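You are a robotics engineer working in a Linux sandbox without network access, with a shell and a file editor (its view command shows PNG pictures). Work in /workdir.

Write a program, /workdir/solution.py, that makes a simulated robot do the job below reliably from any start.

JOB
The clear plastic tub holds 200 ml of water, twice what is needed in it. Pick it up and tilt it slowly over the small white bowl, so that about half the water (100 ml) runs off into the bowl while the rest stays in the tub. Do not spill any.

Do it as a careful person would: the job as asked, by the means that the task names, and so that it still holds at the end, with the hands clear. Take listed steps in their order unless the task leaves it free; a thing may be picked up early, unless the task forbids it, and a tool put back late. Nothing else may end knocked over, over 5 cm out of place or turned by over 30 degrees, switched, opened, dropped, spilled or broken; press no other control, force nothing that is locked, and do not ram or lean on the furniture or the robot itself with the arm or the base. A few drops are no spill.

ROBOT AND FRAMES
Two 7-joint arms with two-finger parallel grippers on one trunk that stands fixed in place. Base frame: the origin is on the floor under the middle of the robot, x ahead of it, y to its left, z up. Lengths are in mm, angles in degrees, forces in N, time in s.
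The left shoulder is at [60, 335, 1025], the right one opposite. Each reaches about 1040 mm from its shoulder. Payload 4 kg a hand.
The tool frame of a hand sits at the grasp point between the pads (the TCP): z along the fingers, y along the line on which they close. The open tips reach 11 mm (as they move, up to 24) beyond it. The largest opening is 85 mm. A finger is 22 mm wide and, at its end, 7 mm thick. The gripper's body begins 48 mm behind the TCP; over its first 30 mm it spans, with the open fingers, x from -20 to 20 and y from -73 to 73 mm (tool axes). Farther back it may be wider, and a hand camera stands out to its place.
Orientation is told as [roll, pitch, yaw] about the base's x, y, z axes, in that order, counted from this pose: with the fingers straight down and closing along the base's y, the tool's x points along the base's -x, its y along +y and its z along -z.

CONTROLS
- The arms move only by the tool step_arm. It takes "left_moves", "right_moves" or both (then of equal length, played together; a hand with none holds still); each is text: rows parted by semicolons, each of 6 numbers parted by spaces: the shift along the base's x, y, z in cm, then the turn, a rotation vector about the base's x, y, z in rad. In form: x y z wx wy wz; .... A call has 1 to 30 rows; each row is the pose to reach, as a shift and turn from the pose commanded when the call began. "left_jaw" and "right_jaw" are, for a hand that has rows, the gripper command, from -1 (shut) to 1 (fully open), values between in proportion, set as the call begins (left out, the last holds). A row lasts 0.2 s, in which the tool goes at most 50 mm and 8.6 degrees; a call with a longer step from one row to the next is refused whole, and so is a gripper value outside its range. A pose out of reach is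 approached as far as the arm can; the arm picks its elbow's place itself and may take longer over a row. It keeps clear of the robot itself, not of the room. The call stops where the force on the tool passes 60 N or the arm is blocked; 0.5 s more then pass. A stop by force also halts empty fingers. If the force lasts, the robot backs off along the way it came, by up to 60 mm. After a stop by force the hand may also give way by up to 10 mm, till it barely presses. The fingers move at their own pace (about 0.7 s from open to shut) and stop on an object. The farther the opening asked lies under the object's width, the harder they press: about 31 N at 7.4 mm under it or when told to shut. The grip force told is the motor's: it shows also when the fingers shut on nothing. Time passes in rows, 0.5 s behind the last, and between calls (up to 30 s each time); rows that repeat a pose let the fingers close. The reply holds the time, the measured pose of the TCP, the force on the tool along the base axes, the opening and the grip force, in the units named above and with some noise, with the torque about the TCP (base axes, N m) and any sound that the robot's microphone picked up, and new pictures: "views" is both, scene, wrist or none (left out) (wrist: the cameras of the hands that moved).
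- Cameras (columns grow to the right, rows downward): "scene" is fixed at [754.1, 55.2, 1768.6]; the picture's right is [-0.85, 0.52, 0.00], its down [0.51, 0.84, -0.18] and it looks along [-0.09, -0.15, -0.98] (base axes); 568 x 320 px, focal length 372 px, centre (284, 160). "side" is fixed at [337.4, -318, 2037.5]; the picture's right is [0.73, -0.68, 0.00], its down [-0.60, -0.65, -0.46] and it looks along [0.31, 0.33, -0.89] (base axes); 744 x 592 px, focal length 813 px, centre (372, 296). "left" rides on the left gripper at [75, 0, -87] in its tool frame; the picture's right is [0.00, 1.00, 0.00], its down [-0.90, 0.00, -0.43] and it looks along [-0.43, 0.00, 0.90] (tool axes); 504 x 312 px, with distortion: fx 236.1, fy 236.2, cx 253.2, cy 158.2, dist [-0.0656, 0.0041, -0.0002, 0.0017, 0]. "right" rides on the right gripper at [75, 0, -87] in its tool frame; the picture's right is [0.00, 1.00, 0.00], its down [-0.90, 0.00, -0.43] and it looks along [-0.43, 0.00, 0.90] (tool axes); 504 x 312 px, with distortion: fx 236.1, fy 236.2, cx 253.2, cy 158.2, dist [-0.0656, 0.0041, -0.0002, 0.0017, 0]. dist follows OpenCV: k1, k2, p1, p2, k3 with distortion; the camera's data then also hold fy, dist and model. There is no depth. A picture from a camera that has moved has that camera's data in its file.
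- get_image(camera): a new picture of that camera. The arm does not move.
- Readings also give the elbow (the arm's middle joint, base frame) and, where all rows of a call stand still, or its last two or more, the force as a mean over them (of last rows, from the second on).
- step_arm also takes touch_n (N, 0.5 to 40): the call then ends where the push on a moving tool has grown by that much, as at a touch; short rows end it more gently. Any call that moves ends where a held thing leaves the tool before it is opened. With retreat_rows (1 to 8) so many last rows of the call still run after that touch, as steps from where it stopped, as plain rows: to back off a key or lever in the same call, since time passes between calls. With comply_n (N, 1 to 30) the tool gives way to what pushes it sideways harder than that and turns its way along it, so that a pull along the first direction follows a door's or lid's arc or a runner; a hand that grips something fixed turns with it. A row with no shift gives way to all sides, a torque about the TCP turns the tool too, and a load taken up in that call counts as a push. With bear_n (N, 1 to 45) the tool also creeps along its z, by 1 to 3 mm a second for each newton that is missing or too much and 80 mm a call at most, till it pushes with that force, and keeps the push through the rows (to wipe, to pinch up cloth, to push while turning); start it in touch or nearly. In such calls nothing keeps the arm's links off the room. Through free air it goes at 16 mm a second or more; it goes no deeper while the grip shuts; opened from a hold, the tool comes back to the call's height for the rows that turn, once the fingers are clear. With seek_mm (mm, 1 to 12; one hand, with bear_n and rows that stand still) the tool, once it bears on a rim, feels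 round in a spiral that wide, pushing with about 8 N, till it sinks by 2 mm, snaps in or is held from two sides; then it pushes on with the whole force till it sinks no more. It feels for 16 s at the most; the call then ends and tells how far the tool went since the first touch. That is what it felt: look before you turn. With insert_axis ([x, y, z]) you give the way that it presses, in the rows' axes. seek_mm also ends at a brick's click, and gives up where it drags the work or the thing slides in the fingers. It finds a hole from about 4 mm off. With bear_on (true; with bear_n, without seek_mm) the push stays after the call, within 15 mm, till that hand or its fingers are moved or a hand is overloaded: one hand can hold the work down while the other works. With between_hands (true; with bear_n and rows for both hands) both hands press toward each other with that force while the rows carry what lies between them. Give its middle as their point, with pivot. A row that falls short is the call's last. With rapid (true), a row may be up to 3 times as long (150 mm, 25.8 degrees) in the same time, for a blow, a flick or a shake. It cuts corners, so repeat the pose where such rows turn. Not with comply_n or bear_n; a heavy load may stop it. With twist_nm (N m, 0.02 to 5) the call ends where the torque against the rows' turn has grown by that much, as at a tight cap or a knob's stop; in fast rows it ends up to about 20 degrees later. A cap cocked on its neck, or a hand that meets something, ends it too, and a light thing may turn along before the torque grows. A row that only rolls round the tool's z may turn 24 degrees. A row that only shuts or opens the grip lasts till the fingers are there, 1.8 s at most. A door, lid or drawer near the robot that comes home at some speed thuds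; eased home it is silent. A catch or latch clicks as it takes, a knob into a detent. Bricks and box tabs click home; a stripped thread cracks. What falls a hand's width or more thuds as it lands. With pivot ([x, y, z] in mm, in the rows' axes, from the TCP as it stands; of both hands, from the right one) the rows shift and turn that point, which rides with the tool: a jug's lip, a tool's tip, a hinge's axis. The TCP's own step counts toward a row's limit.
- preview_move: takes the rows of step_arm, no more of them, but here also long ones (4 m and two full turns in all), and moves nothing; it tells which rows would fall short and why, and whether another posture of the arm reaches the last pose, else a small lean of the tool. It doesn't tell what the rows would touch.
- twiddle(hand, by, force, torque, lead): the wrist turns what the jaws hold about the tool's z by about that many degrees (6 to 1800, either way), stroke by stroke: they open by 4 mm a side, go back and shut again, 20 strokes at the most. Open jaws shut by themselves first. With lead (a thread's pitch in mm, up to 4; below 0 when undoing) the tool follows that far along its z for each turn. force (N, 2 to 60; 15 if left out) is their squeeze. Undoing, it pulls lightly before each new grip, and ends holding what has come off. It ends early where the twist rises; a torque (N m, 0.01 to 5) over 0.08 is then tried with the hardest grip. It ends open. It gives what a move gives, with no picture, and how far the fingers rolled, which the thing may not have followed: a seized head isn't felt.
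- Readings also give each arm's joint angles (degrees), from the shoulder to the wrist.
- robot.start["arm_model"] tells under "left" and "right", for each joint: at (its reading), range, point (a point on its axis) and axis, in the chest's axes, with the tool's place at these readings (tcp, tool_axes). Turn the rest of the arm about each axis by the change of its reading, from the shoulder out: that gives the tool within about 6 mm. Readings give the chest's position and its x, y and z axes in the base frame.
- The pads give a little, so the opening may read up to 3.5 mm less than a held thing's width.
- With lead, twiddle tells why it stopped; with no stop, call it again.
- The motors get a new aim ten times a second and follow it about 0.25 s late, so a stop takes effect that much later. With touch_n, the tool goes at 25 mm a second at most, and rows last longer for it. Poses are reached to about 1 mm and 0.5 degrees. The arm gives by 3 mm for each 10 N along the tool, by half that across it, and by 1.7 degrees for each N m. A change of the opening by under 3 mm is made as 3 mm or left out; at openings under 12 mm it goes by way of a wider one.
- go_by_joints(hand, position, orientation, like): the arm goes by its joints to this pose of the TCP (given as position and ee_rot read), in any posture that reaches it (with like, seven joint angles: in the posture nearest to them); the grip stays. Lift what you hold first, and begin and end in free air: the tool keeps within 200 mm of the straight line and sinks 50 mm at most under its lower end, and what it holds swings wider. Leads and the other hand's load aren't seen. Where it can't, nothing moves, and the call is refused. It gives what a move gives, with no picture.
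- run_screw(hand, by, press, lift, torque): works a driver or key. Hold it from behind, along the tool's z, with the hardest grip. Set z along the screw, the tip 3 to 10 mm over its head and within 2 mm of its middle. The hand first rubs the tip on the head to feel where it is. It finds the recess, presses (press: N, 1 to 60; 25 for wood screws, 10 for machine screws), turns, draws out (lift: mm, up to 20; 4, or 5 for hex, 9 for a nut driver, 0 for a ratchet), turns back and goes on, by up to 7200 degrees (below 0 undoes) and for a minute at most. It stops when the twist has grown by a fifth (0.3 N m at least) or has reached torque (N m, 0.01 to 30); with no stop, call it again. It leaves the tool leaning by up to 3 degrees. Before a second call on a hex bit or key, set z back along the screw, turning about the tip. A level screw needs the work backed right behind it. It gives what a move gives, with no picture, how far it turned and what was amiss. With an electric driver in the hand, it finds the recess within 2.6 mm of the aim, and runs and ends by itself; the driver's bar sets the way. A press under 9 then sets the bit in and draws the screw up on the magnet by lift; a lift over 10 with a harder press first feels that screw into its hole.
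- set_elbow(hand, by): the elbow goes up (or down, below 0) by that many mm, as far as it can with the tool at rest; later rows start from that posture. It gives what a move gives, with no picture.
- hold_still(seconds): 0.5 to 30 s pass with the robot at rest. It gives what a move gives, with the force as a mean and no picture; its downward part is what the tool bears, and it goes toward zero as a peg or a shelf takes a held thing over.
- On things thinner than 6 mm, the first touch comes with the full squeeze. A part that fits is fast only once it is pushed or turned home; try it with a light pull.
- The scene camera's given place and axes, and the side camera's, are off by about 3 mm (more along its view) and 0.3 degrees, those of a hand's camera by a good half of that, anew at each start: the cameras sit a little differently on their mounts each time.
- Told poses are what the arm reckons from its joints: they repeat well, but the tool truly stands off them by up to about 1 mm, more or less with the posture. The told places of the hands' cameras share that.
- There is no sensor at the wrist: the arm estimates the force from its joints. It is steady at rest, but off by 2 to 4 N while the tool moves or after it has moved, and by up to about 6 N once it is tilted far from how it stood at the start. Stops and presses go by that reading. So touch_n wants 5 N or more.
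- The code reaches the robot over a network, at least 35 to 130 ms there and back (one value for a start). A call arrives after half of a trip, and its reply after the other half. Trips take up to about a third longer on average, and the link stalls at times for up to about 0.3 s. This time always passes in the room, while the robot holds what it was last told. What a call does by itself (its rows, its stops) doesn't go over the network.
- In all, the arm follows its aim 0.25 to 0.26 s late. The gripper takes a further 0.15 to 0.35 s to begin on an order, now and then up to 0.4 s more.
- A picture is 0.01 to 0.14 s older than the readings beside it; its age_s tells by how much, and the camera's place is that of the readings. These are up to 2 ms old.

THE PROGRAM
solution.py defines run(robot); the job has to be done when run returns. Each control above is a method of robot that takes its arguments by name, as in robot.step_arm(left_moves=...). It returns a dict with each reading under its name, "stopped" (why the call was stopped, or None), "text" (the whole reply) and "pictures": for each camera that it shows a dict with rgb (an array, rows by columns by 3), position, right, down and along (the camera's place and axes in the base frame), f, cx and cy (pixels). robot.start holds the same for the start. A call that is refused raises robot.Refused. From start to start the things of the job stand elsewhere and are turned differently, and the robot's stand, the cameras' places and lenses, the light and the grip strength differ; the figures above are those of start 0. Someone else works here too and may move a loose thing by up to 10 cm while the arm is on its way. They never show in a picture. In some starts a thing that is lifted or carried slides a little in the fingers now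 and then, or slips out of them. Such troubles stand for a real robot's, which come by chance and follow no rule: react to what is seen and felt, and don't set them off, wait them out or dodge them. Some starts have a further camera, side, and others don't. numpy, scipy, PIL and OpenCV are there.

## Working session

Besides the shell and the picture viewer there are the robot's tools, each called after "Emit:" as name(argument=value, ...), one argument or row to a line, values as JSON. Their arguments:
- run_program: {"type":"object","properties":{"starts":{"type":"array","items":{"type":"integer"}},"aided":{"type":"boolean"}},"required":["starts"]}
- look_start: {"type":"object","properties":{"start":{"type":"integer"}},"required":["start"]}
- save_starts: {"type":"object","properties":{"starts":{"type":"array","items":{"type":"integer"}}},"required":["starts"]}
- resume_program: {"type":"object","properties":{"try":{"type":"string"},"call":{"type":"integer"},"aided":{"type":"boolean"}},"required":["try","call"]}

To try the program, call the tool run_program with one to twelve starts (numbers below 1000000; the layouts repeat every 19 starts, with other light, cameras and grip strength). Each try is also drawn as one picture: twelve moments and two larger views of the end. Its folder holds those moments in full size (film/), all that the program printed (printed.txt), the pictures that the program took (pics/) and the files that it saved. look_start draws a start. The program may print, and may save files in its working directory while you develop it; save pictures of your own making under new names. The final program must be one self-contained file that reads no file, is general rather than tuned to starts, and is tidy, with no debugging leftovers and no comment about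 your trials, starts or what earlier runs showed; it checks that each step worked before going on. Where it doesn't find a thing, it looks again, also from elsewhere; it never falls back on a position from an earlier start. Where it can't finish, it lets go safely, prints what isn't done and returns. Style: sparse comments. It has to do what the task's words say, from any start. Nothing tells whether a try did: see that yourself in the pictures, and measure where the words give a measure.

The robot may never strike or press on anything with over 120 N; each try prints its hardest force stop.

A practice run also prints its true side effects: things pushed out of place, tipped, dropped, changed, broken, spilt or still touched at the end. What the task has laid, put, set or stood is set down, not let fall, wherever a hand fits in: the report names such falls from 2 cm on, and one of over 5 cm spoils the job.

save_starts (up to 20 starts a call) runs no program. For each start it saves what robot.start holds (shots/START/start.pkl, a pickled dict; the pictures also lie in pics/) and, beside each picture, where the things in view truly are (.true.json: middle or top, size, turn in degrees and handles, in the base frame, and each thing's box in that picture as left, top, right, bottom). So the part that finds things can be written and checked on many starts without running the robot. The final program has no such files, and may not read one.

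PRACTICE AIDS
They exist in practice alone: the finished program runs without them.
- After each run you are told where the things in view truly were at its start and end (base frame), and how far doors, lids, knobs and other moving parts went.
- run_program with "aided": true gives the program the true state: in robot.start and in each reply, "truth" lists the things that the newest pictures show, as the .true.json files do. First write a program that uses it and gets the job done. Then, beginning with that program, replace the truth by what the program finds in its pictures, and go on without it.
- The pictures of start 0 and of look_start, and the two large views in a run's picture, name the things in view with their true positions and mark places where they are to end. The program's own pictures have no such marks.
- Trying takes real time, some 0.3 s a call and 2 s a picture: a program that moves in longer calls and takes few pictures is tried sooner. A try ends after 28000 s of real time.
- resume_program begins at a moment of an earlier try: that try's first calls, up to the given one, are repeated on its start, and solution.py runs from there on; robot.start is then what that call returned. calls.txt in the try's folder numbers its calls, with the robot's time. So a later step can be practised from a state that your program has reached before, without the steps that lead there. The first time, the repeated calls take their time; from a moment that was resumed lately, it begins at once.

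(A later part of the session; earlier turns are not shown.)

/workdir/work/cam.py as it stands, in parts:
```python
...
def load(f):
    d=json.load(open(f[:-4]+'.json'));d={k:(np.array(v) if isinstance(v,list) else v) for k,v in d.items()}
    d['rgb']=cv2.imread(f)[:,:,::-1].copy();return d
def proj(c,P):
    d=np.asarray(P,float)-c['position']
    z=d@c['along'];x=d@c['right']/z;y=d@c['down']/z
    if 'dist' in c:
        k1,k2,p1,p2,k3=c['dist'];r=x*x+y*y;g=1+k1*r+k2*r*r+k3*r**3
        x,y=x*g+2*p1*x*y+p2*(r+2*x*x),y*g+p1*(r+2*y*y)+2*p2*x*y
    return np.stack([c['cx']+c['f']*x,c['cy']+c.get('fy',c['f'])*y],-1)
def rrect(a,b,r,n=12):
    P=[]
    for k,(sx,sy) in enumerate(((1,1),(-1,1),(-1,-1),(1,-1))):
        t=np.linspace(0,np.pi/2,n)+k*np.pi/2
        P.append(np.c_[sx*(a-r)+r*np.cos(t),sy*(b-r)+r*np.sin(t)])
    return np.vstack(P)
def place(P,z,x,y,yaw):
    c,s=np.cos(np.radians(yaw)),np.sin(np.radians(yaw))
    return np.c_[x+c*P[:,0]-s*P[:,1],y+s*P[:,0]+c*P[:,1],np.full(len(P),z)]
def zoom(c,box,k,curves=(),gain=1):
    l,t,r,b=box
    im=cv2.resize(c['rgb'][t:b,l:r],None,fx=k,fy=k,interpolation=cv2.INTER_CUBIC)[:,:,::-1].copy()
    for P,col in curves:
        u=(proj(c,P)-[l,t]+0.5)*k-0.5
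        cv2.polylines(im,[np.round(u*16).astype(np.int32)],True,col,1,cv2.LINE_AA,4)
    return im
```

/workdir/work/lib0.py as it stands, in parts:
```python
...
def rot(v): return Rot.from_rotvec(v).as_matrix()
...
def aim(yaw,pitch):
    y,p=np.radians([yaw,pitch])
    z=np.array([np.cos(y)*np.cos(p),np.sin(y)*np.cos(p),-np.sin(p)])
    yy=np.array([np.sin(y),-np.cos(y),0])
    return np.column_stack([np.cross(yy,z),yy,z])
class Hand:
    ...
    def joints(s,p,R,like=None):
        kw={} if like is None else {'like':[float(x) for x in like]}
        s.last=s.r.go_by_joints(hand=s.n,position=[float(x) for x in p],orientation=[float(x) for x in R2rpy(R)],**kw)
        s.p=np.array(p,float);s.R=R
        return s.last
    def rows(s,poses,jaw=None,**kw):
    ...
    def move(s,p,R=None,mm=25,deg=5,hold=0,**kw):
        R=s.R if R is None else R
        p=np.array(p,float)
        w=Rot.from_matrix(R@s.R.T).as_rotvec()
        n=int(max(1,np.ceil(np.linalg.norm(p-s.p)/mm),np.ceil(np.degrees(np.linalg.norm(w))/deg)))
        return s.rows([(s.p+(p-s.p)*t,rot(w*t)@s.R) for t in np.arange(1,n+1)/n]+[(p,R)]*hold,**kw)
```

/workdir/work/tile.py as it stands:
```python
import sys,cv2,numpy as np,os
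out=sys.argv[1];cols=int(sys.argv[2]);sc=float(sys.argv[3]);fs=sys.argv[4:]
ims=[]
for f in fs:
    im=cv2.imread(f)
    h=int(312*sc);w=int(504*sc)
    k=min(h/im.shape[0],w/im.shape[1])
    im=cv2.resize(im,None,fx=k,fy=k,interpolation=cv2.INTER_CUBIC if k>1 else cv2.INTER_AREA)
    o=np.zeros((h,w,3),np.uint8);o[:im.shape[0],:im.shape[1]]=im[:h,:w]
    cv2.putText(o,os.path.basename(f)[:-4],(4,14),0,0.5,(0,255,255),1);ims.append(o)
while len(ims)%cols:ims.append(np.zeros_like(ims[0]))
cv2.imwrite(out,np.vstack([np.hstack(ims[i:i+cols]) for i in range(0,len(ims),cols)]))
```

View /workdir/work/t.png

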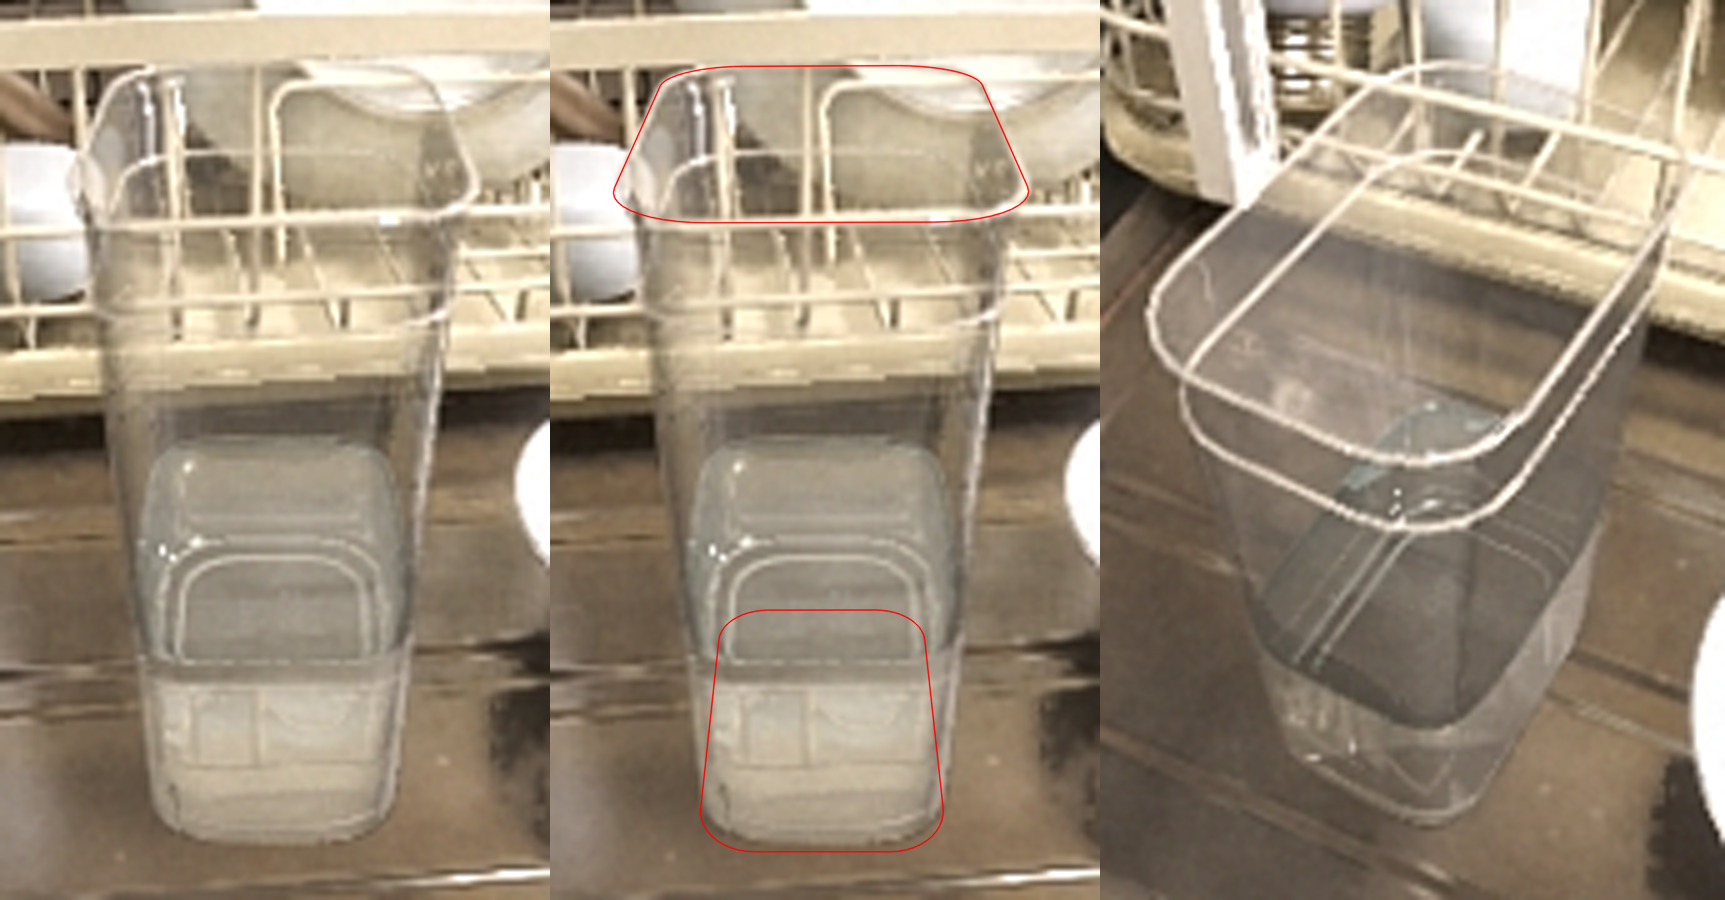

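```bash
cd /workdir; cat work/lib0.py > solution.py; cat >> solution.py <<'E'
def run(robot):
    T={t['name']:t for t in robot.start['truth']}
    tub=T['food tub'];bowl=T['small bowl']
    c=np.array(tub['centre']);yaw=(tub['yaw']+90)%180-90
    b=np.array(bowl['centre'])
    L=Hand(robot,'left');Rt=Hand(robot,'right')
    log=[]
    def note(r,tag):
        t=[x for x in r.get('truth',[]) if x['name']=='food tub']
        print('##',tag,r['time_s'],*[r.get('left_'+k) for k in('position','ee_rot','ft_force','torque','gripper_width','joint angles')],t and (t[0]['centre'],t[0]['yaw'],t[0]['tilt']),[l for l in r['text'].split('\n') if not l.startswith(('left','right','chest','time'))]);log.append((tag,r))
    R=aim(yaw,20)
    f=np.array([np.cos(np.radians(yaw)),np.sin(np.radians(yaw)),0])
    g=np.array([c[0],c[1],875.])-f*12
    note(L.joints(g-R[:,2]*200,R),'joints')
    Rr=aim(35,15)
    note(Rt.joints(np.array([b[0],b[1],850])-Rr[:,2]*190,Rr),'joints')
    note(L.move(g-R[:,2]*120,R,views='wrist'),'pre')
    note(L.move(g,R,mm=10),'at')
    note(L.move(g,R,hold=6,jaw=-1,views='wrist'),'grip')
    note(L.move(g+[0,0,60],R,mm=5,views='wrist'),'lift')
    Rb=rot([0,0,np.radians(yaw)])
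    o=np.array([c[0],c[1],800.])
    gt=Rb.T@(g-o);Rt_=Rb.T@R
    lip=np.array([0,-30,135.])
    py=-10
    def pose(th):
        Q=rot([0,0,np.radians(py)])@rot([np.radians(th),0,0])
        zz=np.interp(th,[0,30,50,70,90],[995,975,945,905,900])
        P=np.array([b[0],b[1],zz])+rot([0,0,np.radians(py)])@[0,15,0]
        return P+Q@(gt-lip),Q@Rt_
    note(L.move(*pose(0),mm=10,deg=2,views='wrist'),'over')
    th=0
    for t2,st in ((60,3),(70,1),(73,.5),(75,.4),(77,.4),(79,.4),(80.5,.3)):
        ts=np.linspace(th,t2,int(np.ceil((t2-th)/st))+1)[1:];th=t2
        note(L.rows([pose(t) for t in ts],views='wrist'),f'tilt {t2}')
        note(robot.get_image(camera='right'),'r')
        for k in range(2):note(robot.hold_still(seconds=1),'still')
    note(robot.hold_still(seconds=5),'still')
    note(robot.get_image(camera='left'),'l')
    note(robot.get_image(camera='right'),'r')
    note(L.rows([pose(t) for t in np.linspace(th,0,30)[1:]],views='both'),'upright')
    note(L.move(g+[0,0,60],R,mm=10,deg=2,views='wrist'),'back')
    note(L.move(g+[0,0,1],R,mm=5),'down')
    note(robot.hold_still(seconds=3),'still')
    note(L.move(g+[0,0,1],R,hold=6,jaw=1),'open')
    note(robot.hold_still(seconds=3),'still')
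    note(L.move(g-R[:,2]*120,R,views='both'),'back')
    note(robot.get_image(camera='right'),'r')
    pickle.dump(log,open('log.pkl','wb'))
E
```

```text
(no output)
```

Emit:
run_program(
  starts=[1],
  aided=true,
)

```text
start 1: the program crashed; ended at 33 s after 9 calls; force stops 0; side effects: clear tub tipped; clear tub is still touched; picture: runs/003_start1/film.png
truly, at the start (base frame, mm): food tub middle [879.0, 89.0, 867.0], turned 173.0 degrees; small bowl middle [888.0, -36.0, 821.0], turned 98.0 degrees
truly, at the end (base frame, mm): food tub middle [903.0, 51.0, 917.0], turned 170.0 degrees; small bowl middle [888.0, -36.0, 821.0], turned 98.0 degrees; cup peg middle [992.0, 198.0, 886.0], turned -90.0 degrees; deep plate middle [1111.0, 5.0, 941.0], turned -86.0 degrees; flask cap middle [1080.0, 153.0, 849.0], turned -90.0 degrees; dish rack middle [1120.0, 82.0, 903.0], turned -90.0 degrees; drip tray middle [1110.0, 80.0, 817.0], turned -90.0 degrees; vacuum flask middle [1073.0, 209.0, 967.0], turned 153.0 degrees; deep plate middle [1150.0, 6.0, 943.0], turned -87.0 degrees; top sink drawer middle [964.0, 80.0, 666.0], slid to 0.0 (shut 0.0, open 340.0); drip tray spout middle [1102.0, -110.0, 805.0], turned to -0.0 degrees (shut -30.0, open 30.0); bottle brush middle [1201.0, 242.0, 914.0], turned -22.0 degrees; heater spout middle [1170.0, -217.0, 940.0], turned to 0.0 degrees (shut 0.0, open 16.0); lid middle [1226.0, -153.0, 928.0], turned -70.0 degrees; washing-up liquid bottle middle [1226.0, -153.0, 866.0], turned -70.0 degrees; right burner knob middle [804.0, 361.0, 625.0], turned to 0.0 degrees (shut 0.0, open 150.0)
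truly, parts that move: top sink drawer slides from 0 (shut) to 340 (open) mm: 0 at the start, 0 to 0 on the way, 0 at the end; right burner knob turns from 0 (shut) to 150 (open) degrees: 0 at the start, 0 to 0 on the way, 0 at the end; drip tray spout turns from -30 (shut) to 30 (open) degrees: -0 at the start, -0 to -0 on the way, -0 at the end; heater spout turns from 0 (shut) to 16 (open) degrees: 0 at the start, 0 to 0 on the way, 0 at the end; middle sink drawer slides from 0 (shut) to 340 (open) mm: 0 at the start, 0 to 0 on the way, 0 at the end
## joints 8.1 [680.1, 113.3, 943.3] [-0.1, 70.0, 172.7] [-3.3, -0.3, -0.1] [0.29, -0.62, 0.06] 85.2 [30.3, 40.3, 2.7, 120.2, -24.8, -51.3, 6.9] ([879.0, 89.0, 867.0], 173.0, 0) []
## joints 15.5 [680.2, 113.2, 943.4] [-0.2, 70.0, 172.7] [-3.1, -0.4, 0.0] [0.23, -0.57, -0.1] 85.2 [30.3, 40.3, 2.7, 120.2, -24.8, -51.3, 6.9] ([879.0, 89.0, 867.0], 173.0, 0) []
## pre 16.9 [755.8, 104.1, 915.4] [-0.3, 70.0, 172.6] [-4.9, -0.1, 0.3] [0.09, -0.5, 0.05] 85.2 [27.4, 48.2, 3.7, 106.4, -22.4, -45.1, 7.4] ([879.0, 89.0, 867.0], 173.0, 0) []
## at 20.0 [867.3, 90.6, 874.8] [-0.3, 70.0, 172.6] [-3.3, -0.8, -0.2] [0.11, -0.56, 0.08] 85.2 [24.4, 60.6, 5.6, 82.2, -22.3, -33.1, 9.3] ([879.0, 89.0, 867.0], 173.0, 0) []
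## grip 22.6 [867.0, 90.5, 874.5] [0.1, 70.0, 172.9] [-3.3, -0.7, -0.1] [0.07, -0.54, 0.07] 57.6 [24.3, 60.6, 5.4, 82.3, -22.1, -33.2, 9.2] ([879.0, 89.0, 867.0], 173.0, 0) []
## lift 25.6 [867.3, 90.7, 935.5] [0.0, 69.9, 172.8] [-3.7, -0.3, -1.0] [0.23, -0.35, -0.12] 57.6 [25.4, 54.3, 7.5, 82.7, -24.4, -27.0, 11.4] ([879.0, 89.0, 928.0], 173.0, 0) []
## over 28.0 [883.9, 10.8, 934.2] [-0.3, 69.9, 170.0] [-3.5, -1.3, -1.9] [0.24, -0.37, 0.15] 57.6 [33.5, 59.2, 13.9, 71.4, -34.6, -19.6, 16.0] ([896.0, 9.0, 927.0], 170.0, 0) []
## tilt 60 32.6 [890.1, 46.2, 920.9] [-78.6, 28.1, 102.9] [-2.8, -1.2, -1.8] [0.2, -0.25, 0.1] 57.6 [60.1, 89.4, 81.4, 67.1, -68.2, 2.5, 43.4] ([903.0, 50.0, 917.0], 170.0, 60) []
Traceback (most recent call last):
  File "solution.py", line 76, in run
    note(robot.get_image(camera='right'),'r')
    ~~~~^^^^^^^^^^^^^^^^^^^^^^^^^^^^^^^^^^^^^
  File "solution.py", line 50, in note
    print('##',tag,r['time_s'],*[r.get('left_'+k) for k in('position','ee_rot','ft_force','torque','gripper_width','joint angles')],t and (t[0]['centre'],t[0]['yaw'],t[0]['tilt']),[l for l in r['text'].split('\n') if not l.startswith(('left','right','chest','time'))]);log.append((tag,r))
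                   ~^^^^^^^^^^
KeyError: 'time_s'
```

```bash
cd /workdir; sed -i "s/r\['time_s'\]/r.get('time_s')/" solution.py
```

```text
(no output)
```

Emit:
run_program(
  starts=[1],
  aided=true,
)

```text
start 1: the program ran to its end; ended at 97 s after 46 calls; force stops 0; side effects: none; picture: runs/004_start1/film.png
truly, at the start (base frame, mm): food tub middle [879.0, 89.0, 867.0], turned 173.0 degrees; small bowl middle [888.0, -36.0, 821.0], turned 98.0 degrees
truly, at the end (base frame, mm): food tub middle [879.0, 88.0, 867.0], turned 173.0 degrees; small bowl middle [888.0, -36.0, 821.0], turned 98.0 degrees; cup peg middle [992.0, 198.0, 886.0], turned -90.0 degrees; top sink drawer middle [964.0, 80.0, 666.0], slid to 0.0 (shut 0.0, open 340.0); flask cap middle [1080.0, 153.0, 849.0], turned -90.0 degrees; vacuum flask middle [1073.0, 209.0, 967.0], turned 153.0 degrees; dish rack middle [1120.0, 82.0, 903.0], turned -90.0 degrees; deep plate middle [1111.0, 5.0, 941.0], turned -86.0 degrees; drip tray middle [1110.0, 80.0, 817.0], turned -90.0 degrees; drip tray spout middle [1102.0, -110.0, 805.0], turned to -0.0 degrees (shut -30.0, open 30.0); right burner knob middle [804.0, 361.0, 625.0], turned to 0.0 degrees (shut 0.0, open 150.0); deep plate middle [1150.0, 6.0, 943.0], turned -87.0 degrees; heater spout middle [1170.0, -217.0, 940.0], turned to 0.0 degrees (shut 0.0, open 16.0)
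truly, parts that move: top sink drawer slides from 0 (shut) to 340 (open) mm: 0 at the start, 0 to 0 on the way, 0 at the end; right burner knob turns from 0 (shut) to 150 (open) degrees: 0 at the start, 0 to 0 on the way, 0 at the end; drip tray spout turns from -30 (shut) to 30 (open) degrees: -0 at the start, -0 to -0 on the way, -0 at the end; heater spout turns from 0 (shut) to 16 (open) degrees: 0 at the start, 0 to 0 on the way, 0 at the end; middle sink drawer slides from 0 (shut) to 340 (open) mm: 0 at the start, 0 to 0 on the way, 0 at the end; water temperature dial turns from -55 (shut) to 55 (open) degrees: -15 at the start, -15 to -15 on the way, -15 at the end
0, 79) []
## still 62.3 [890.0, 44.1, 920.8] [-86.4, 10.5, 100.4] [-2.6, -0.2, -1.1] [-0.06, -0.24, -0.06] 58.0 [60.6, 103.1, 101.2, 64.3, -60.8, 11.0, 33.7] ([903.0, 49.0, 919.0], 170.0, 79) []
## tilt 80.5 63.9 [890.4, 44.3, 921.9] [-86.8, 9.1, 100.3] [-2.7, 0.4, -0.6] [0.16, -0.32, -0.07] 58.0 [60.5, 103.5, 101.9, 64.1, -60.1, 11.3, 33.7] ([903.0, 49.0, 920.0], 170.0, 80) []
## r None None None None None None None ([903.0, 49.0, 920.0], 170.0, 80) ['taken']
## still 65.6 [890.4, 44.2, 921.8] [-86.8, 9.0, 100.3] [-2.6, 0.4, -0.4] [0.15, -0.31, -0.09] 58.0 [60.5, 103.5, 101.9, 64.1, -60.1, 11.3, 33.7] ([903.0, 49.0, 920.0], 170.0, 80) []
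## still 67.2 [890.4, 44.3, 921.8] [-86.8, 9.0, 100.3] [-2.7, 0.3, -0.5] [0.16, -0.33, -0.05] 58.0 [60.5, 103.5, 101.9, 64.1, -60.1, 11.3, 33.7] ([903.0, 49.0, 920.0], 170.0, 80) []
## still 72.8 [890.3, 44.2, 921.8] [-86.8, 9.0, 100.3] [-2.7, 0.2, -0.4] [0.16, -0.31, -0.06] 58.0 [60.5, 103.5, 101.9, 64.1, -60.1, 11.3, 33.7] ([903.0, 49.0, 920.0], 170.0, 80) []
## l None None None None None None None ([903.0, 49.0, 920.0], 170.0, 80) ['taken']
## r None None None None None None None ([903.0, 49.0, 920.0], 170.0, 80) ['taken']
## upright 79.5 [883.7, 10.3, 935.3] [-0.9, 70.1, 169.3] [-3.7, 0.7, -0.2] [0.34, -0.3, -0.2] 58.0 [32.8, 59.0, 12.5, 71.5, -35.0, -20.4, 17.6] ([895.0, 8.0, 928.0], 170.0, 0) []
## back 81.9 [866.4, 90.2, 934.7] [0.5, 70.0, 173.4] [-3.8, -0.5, -0.8] [0.24, -0.4, 0.04] 58.0 [25.0, 54.3, 6.6, 82.9, -24.8, -27.5, 12.2] ([878.0, 89.0, 927.0], 173.0, 0) []
## down 84.9 [866.8, 90.6, 875.5] [0.3, 70.0, 173.2] [-3.2, -1.0, -1.3] [0.14, -0.51, 0.22] 58.0 [24.1, 60.5, 5.0, 82.3, -22.3, -33.2, 9.7] ([879.0, 89.0, 868.0], 173.0, 0) []
## still 88.5 [866.8, 90.7, 875.9] [0.3, 70.0, 173.2] [-3.2, -0.9, -1.1] [0.13, -0.47, 0.21] 58.0 [24.1, 60.5, 5.0, 82.3, -22.4, -33.2, 9.7] ([879.0, 89.0, 869.0], 173.0, 0) []
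## open 91.1 [866.8, 90.7, 875.8] [0.3, 70.0, 173.2] [-3.0, -1.0, -0.2] [0.18, -0.59, 0.12] 85.2 [24.1, 60.5, 5.0, 82.3, -22.4, -33.2, 9.7] ([879.0, 88.0, 867.0], 173.0, 0) []
## still 94.7 [866.8, 90.7, 875.9] [0.3, 70.0, 173.2] [-2.9, -1.1, -0.2] [0.18, -0.6, 0.15] 85.2 [24.1, 60.5, 5.0, 82.3, -22.4, -33.2, 9.7] ([879.0, 88.0, 867.0], 173.0, 0) []
## back 96.5 [755.1, 104.7, 916.2] [0.4, 70.0, 173.3] [-3.4, -0.5, -0.6] [0.38, -0.63, 0.01] 85.2 [26.5, 48.0, 2.6, 106.5, -22.5, -45.4, 8.0] ([879.0, 88.0, 867.0], 173.0, 0) []
## r None None None None None None None ([879.0, 88.0, 867.0], 173.0, 0) ['taken']
```

```bash
cd /workdir; grep -v "^## [rl] " runs/004_start1/printed.txt | sed -n 8,30p | cut -c1-130; P=runs/004_start1/pics; ls $P/*.png | xargs -n1 basename | tr '\n' ' '; python3 work/tile.py work/t.png 4 0.95 $(ls $P/*_left.png | sed -n '4,15p') ; python3 work/tile.py work/t2.png 3 1.2 $(ls $P/*_right.png | tail -9)
```

```text
## tilt 60 32.8 [890.1, 45.9, 921.0] [-78.8, 28.3, 102.8] [-3.0, -1.2, -1.5] [0.24, -0.24, 0.07] 58.0 [60.0, 89.2, 80.8, 67.2, -65
## still 34.5 [890.1, 46.4, 921.1] [-78.7, 27.9, 102.8] [-3.4, -0.7, -1.4] [0.16, -0.27, 0.0] 58.0 [60.0, 89.1, 81.0, 67.2, -64.9,
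## still 36.1 [890.2, 46.4, 921.1] [-78.7, 27.9, 102.8] [-3.3, -0.9, -1.2] [0.15, -0.25, 0.03] 58.0 [60.0, 89.1, 81.0, 67.2, -64.9
## tilt 70 38.9 [890.8, 46.0, 912.3] [-82.9, 18.6, 101.2] [-3.8, -1.2, -1.1] [0.05, -0.11, 0.11] 58.0 [60.7, 98.6, 93.8, 65.3, -64
## still 40.6 [890.8, 46.0, 912.7] [-82.9, 18.7, 101.2] [-3.6, -1.3, -1.3] [0.09, -0.19, 0.16] 58.0 [60.7, 98.5, 93.8, 65.3, -64.4
## still 42.2 [890.8, 46.0, 912.8] [-82.9, 18.7, 101.2] [-3.6, -1.1, -1.0] [0.08, -0.14, 0.14] 58.0 [60.7, 98.5, 93.8, 65.3, -64.4
## tilt 73 44.1 [890.7, 46.1, 915.2] [-83.9, 16.0, 100.9] [-2.9, -1.2, -1.4] [0.19, -0.25, 0.02] 58.0 [60.7, 99.9, 96.1, 65.0, -63
## still 45.8 [890.7, 46.0, 915.0] [-83.9, 16.0, 100.9] [-2.7, -1.1, -1.4] [0.21, -0.25, 0.02] 58.0 [60.7, 99.9, 96.1, 65.0, -63.3
## still 47.4 [890.7, 46.0, 915.1] [-83.9, 16.0, 100.9] [-2.9, -1.2, -1.5] [0.2, -0.27, 0.02] 58.0 [60.7, 99.9, 96.1, 65.0, -63.3,
## tilt 75 49.0 [890.0, 45.7, 916.5] [-85.0, 14.1, 100.6] [-2.2, -1.0, -1.3] [0.2, -0.21, 0.02] 58.0 [60.8, 101.4, 98.2, 64.9, -62
## still 50.8 [890.1, 45.8, 916.9] [-85.0, 14.1, 100.6] [-2.1, -0.9, -1.7] [0.19, -0.28, 0.02] 58.0 [60.8, 101.3, 98.2, 64.9, -62.
## still 52.4 [890.1, 45.7, 916.8] [-85.0, 14.1, 100.6] [-2.3, -1.1, -1.6] [0.19, -0.27, 0.04] 58.0 [60.8, 101.3, 98.2, 64.9, -62.
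## tilt 77 54.0 [889.7, 45.2, 918.6] [-85.6, 12.1, 100.5] [-2.6, -0.5, -0.9] [0.24, -0.26, -0.11] 58.0 [60.8, 102.1, 99.4, 64.7, -
## still 55.7 [889.7, 44.9, 918.7] [-85.6, 12.2, 100.5] [-2.4, -0.2, -0.5] [0.08, -0.25, -0.15] 58.0 [60.8, 102.0, 99.4, 64.7, -61
## still 57.3 [889.7, 44.9, 918.7] [-85.6, 12.2, 100.5] [-2.4, -0.2, -0.6] [0.08, -0.27, -0.15] 58.0 [60.8, 102.0, 99.4, 64.7, -61
## tilt 79 58.9 [890.1, 44.4, 920.5] [-86.4, 10.5, 100.4] [-2.7, -0.2, -1.2] [-0.05, -0.22, -0.06] 58.0 [60.6, 103.1, 101.2, 64.3,
## still 60.7 [890.0, 44.1, 920.8] [-86.4, 10.5, 100.4] [-2.6, -0.4, -0.9] [-0.06, -0.21, -0.04] 58.0 [60.6, 103.1, 101.2, 64.3, -
## still 62.3 [890.0, 44.1, 920.8] [-86.4, 10.5, 100.4] [-2.6, -0.2, -1.1] [-0.06, -0.24, -0.06] 58.0 [60.6, 103.1, 101.2, 64.3, -
## tilt 80.5 63.9 [890.4, 44.3, 921.9] [-86.8, 9.1, 100.3] [-2.7, 0.4, -0.6] [0.16, -0.32, -0.07] 58.0 [60.5, 103.5, 101.9, 64.1, 
## still 65.6 [890.4, 44.2, 921.8] [-86.8, 9.0, 100.3] [-2.6, 0.4, -0.4] [0.15, -0.31, -0.09] 58.0 [60.5, 103.5, 101.9, 64.1, -60.
## still 67.2 [890.4, 44.3, 921.8] [-86.8, 9.0, 100.3] [-2.7, 0.3, -0.5] [0.16, -0.33, -0.05] 58.0 [60.5, 103.5, 101.9, 64.1, -60.
## still 72.8 [890.3, 44.2, 921.8] [-86.8, 9.0, 100.3] [-2.7, 0.2, -0.4] [0.16, -0.31, -0.06] 58.0 [60.5, 103.5, 101.9, 64.1, -60.
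## upright 79.5 [883.7, 10.3, 935.3] [-0.9, 70.1, 169.3] [-3.7, 0.7, -0.2] [0.34, -0.3, -0.2] 58.0 [32.8, 59.0, 12.5, 71.5, -35.0,
000_left.png 000_right.png 000_scene.png 000_side.png 005_left.png 007_left.png 009_left.png 010_left.png 012_left.png 013_right.png 017_left.png 018_right.png 022_left.png 023_right.png 027_left.png 028_right.png 032_left.png 033_right.png 036_left.png 038_right.png 041_left.png 042_right.png 048_left.png 049_right.png 050_left.png 050_scene.png 051_left.png 058_left.png 058_scene.png 059_right.png 
```

View /workdir/work/t.png

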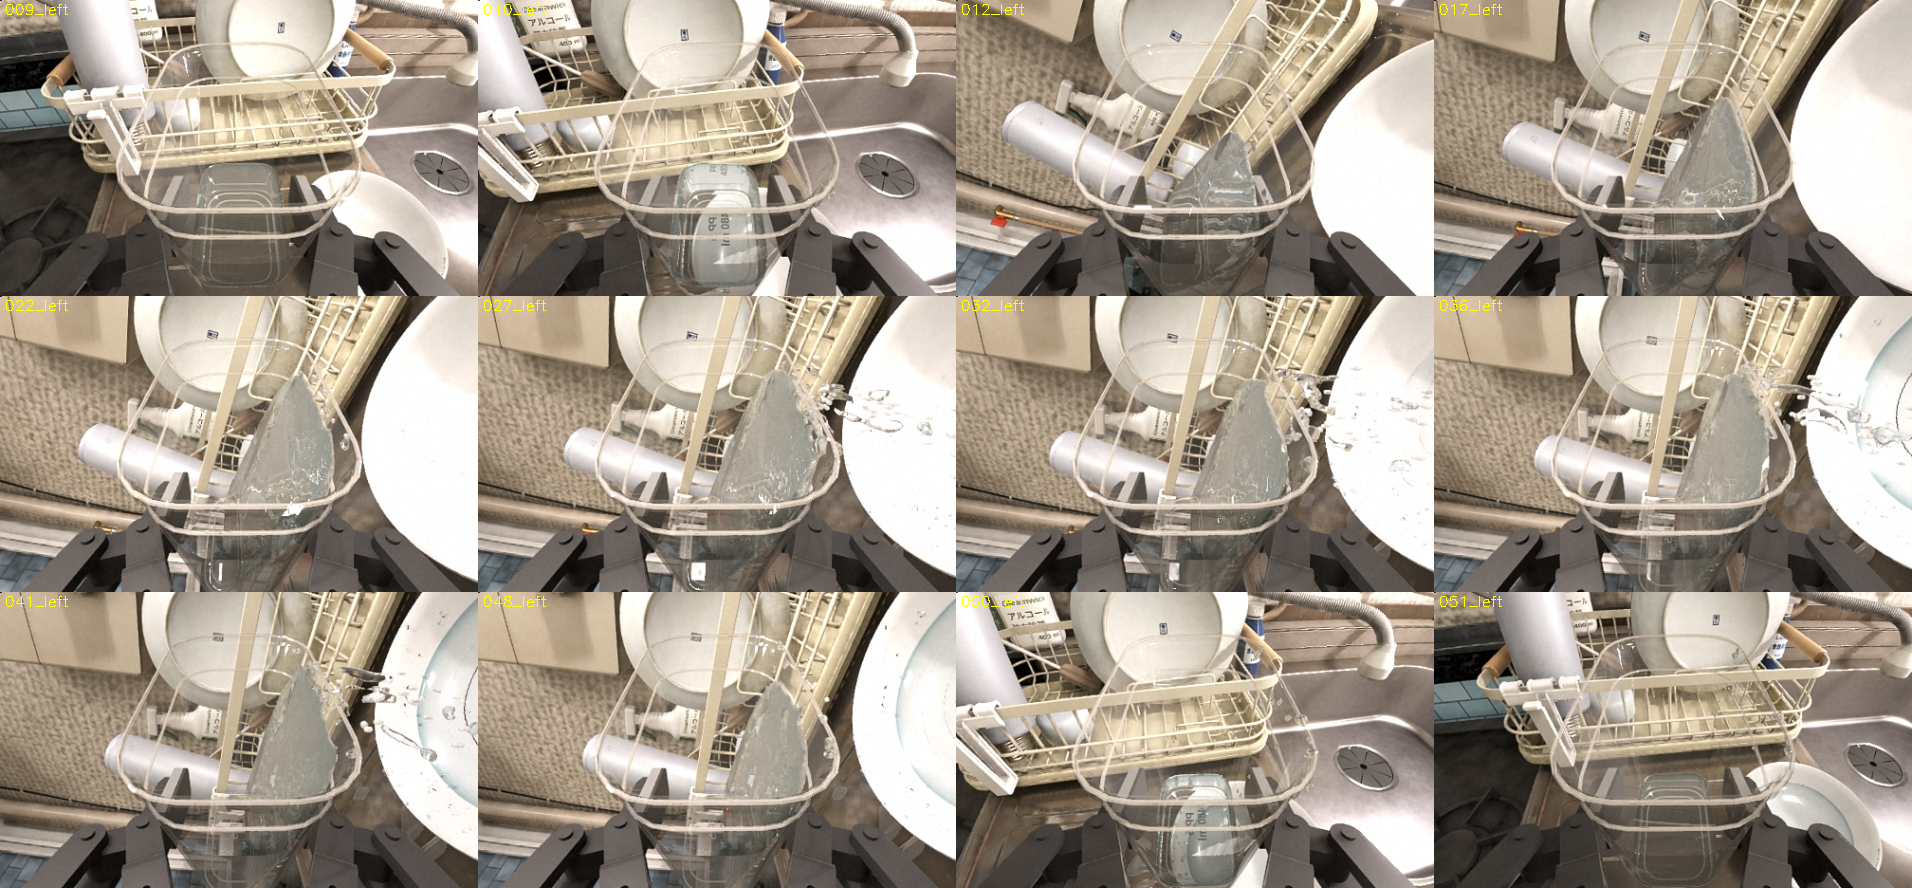

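View /workdir/work/t2.png

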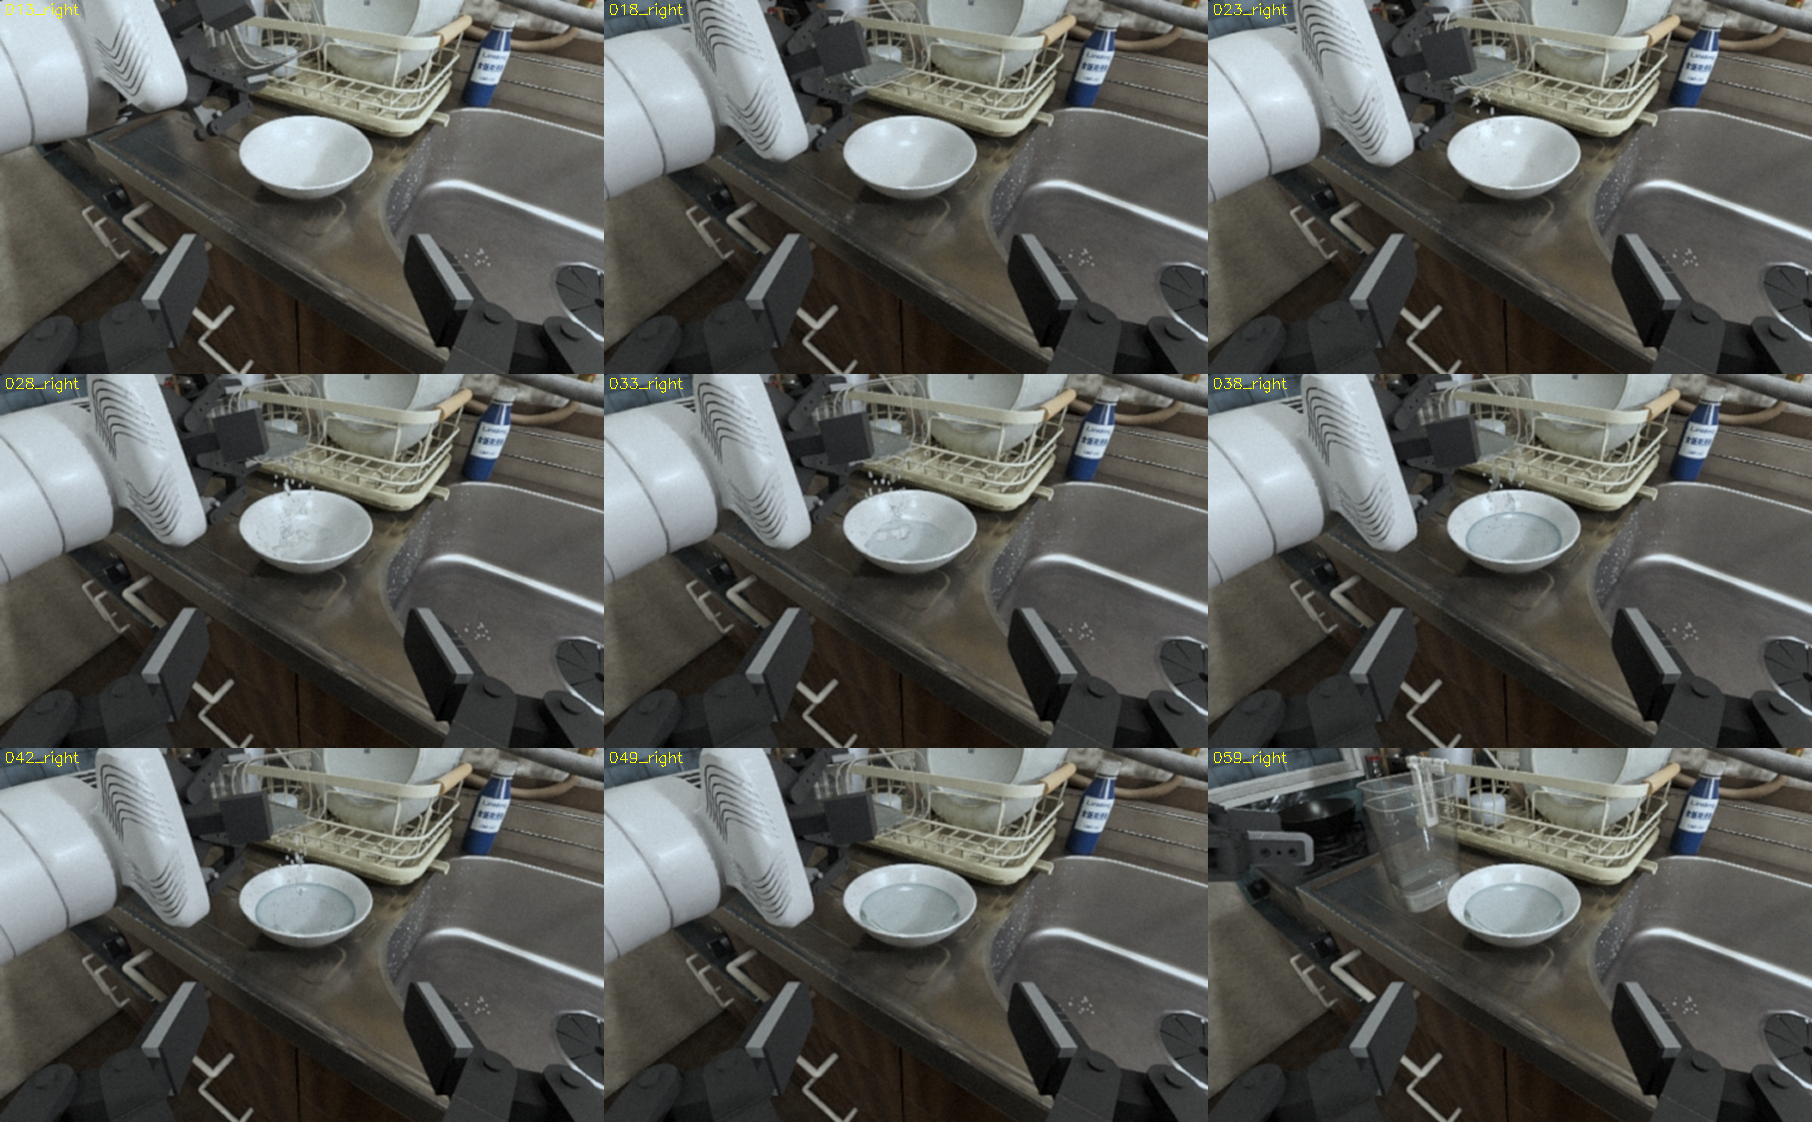

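```bash
cd /workdir; python3 - <<'E'
import sys;sys.path.insert(0,'work')
from cam import *
P='runs/004_start1/pics/'
a=load(P+'005_left.png');b=load(P+'058_left.png');c=load(P+'009_left.png');d=load(P+'051_left.png')
cv2.imwrite('work/t.png',np.hstack([zoom(a,(205,110,305,260),4.8),zoom(b,(205,110,305,260),4.8),zoom(c,(195,162,305,312),4.8),zoom(d,(195,162,305,312),4.8)]))
E
```

```text
(no output)
```

View /workdir/work/t.png

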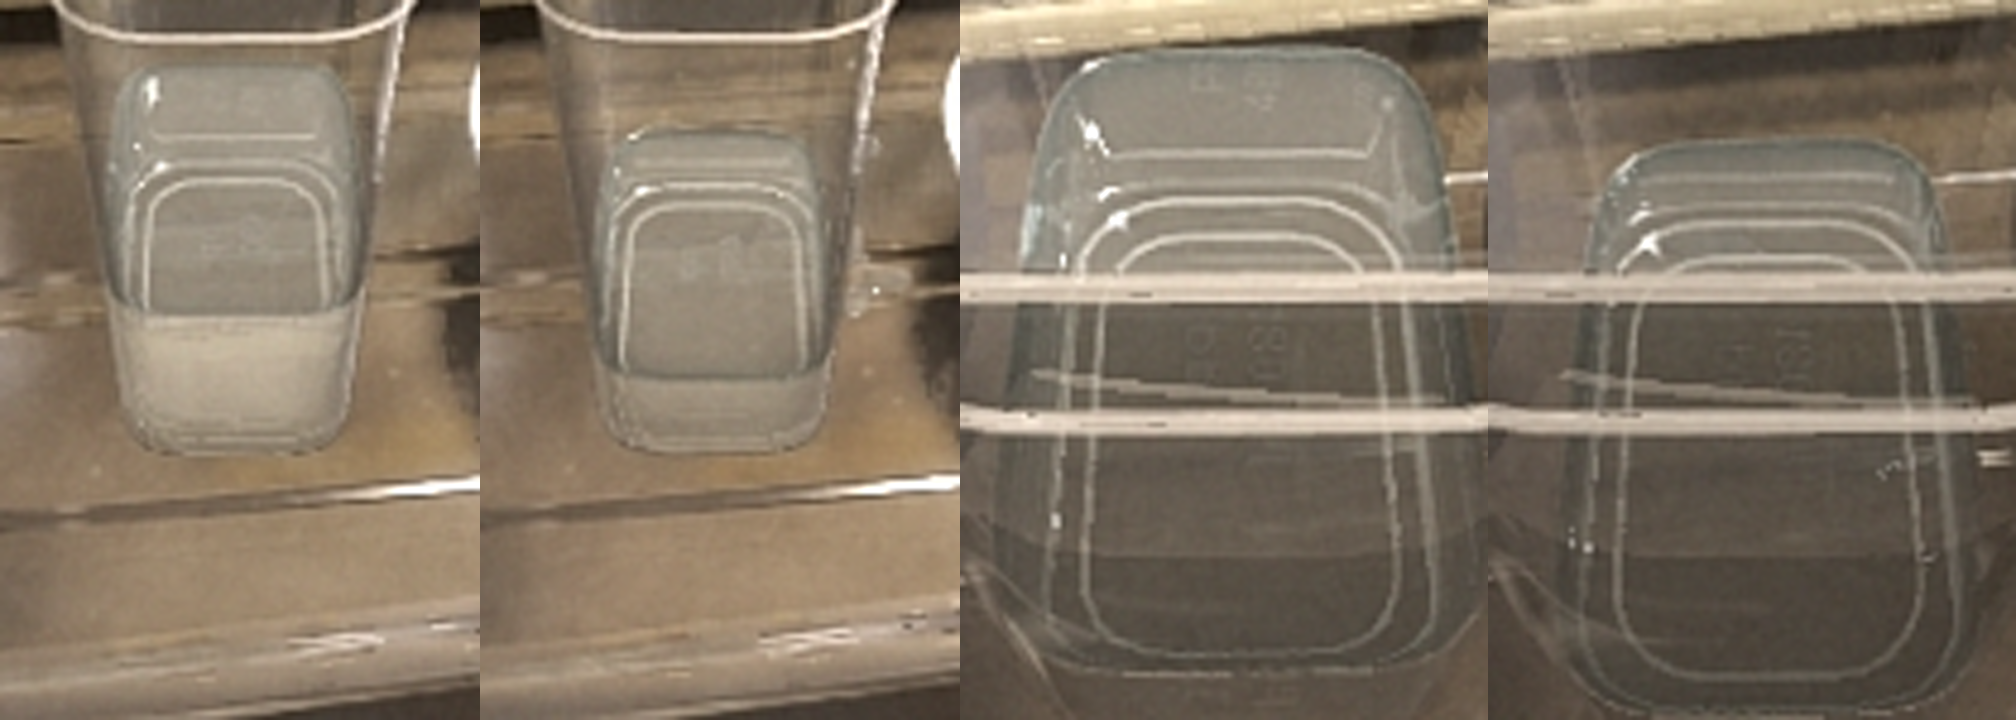

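```bash
cd /workdir
python3 - <<'E'
import sys;sys.path.insert(0,'work')
from cam import *
from scipy.ndimage import map_coordinates,gaussian_filter
from scipy.optimize import minimize,brentq
P2='runs/002_start1/pics/';P='runs/004_start1/pics/'
cams=[load(P2+f'{n:03d}_left.png') for n in(3,4,5,6,8,9,10)]
def ridge(c,Pts):
    g=gaussian_filter(c['rgb'].astype(float).mean(2),0.6)
    u=proj(c,Pts);t=np.roll(u,-1,0)-np.roll(u,1,0);t/=np.linalg.norm(t,axis=1)[:,None];n=t[:,::-1]*[1,-1]
    w=np.clip(236*1.6/np.linalg.norm(Pts-c['position'],axis=1),2,6)[:,None]
    s=lambda q:map_coordinates(g,q[:,::-1].T,order=1,mode='nearest')
    return np.clip(s(u)-np.maximum(s(u+n*w),s(u-n*w)),-10,60).mean()
def even(P,n=120):
    Q=np.vstack([P,P[:1]]);d=np.r_[0,np.cumsum(np.linalg.norm(np.diff(Q,axis=0),axis=1))];t=np.linspace(0,d[-1],n,endpoint=False)
    return np.c_[np.interp(t,d,Q[:,0]),np.interp(t,d,Q[:,1])]
def cost(p):
    x,y,yaw,z,a,b,r,z2,a2,b2,r2=p
    return -sum(ridge(c,place(even(rrect(a,b,r)),z,x,y,yaw))+ridge(c,place(even(rrect(a2,b2,r2)),z2,x,y,yaw)) for c in cams)
best=None
for z2 in(914,917,920,923):
    r=minimize(cost,[879,89,173,934.5,44,30,15,z2,43,29,14],method='Powell',options=dict(direc=np.eye(11)*.3,xtol=1e-2,ftol=1e-4))
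    print(r.x.round(1),r.fun)
for f,vs in(('005',(123.1,175.6)),('058',(136.5,189.0))):
    c=load(P+f+'_left.png')
    for a in(38,39,40,41):
        print(f,a,[round(brentq(lambda z:proj(c,place(np.array([[s*a,0]]),z,879,89,-7))[0,1]-(v-.5),780,935)-800,1) for s,v in zip((1,-1),vs)])
E
```

```text
[880.3  89.7 172.9 934.5  45.1  30.6  18.2 917.5  43.6  29.4  17.6] -218.2421554563462
[879.9  89.7 173.  934.7  44.9  30.6  18.2 917.7  43.4  29.4  17.3] -218.3247262720089
[880.1  89.7 173.  934.6  45.   30.6  18.3 917.6  43.6  29.4  17.7] -218.87683551787336
[879.9  89.7 173.1 934.6  44.6  30.6  16.9 917.7  43.4  29.4  17.3] -216.43541550711535
005 38 [51.6, 48.1]
005 39 [50.8, 49.2]
005 40 [50.1, 50.4]
005 41 [49.3, 51.6]
058 38 [32.0, 27.8]
058 39 [31.2, 29.1]
058 40 [30.4, 30.5]
058 41 [29.5, 31.8]
```

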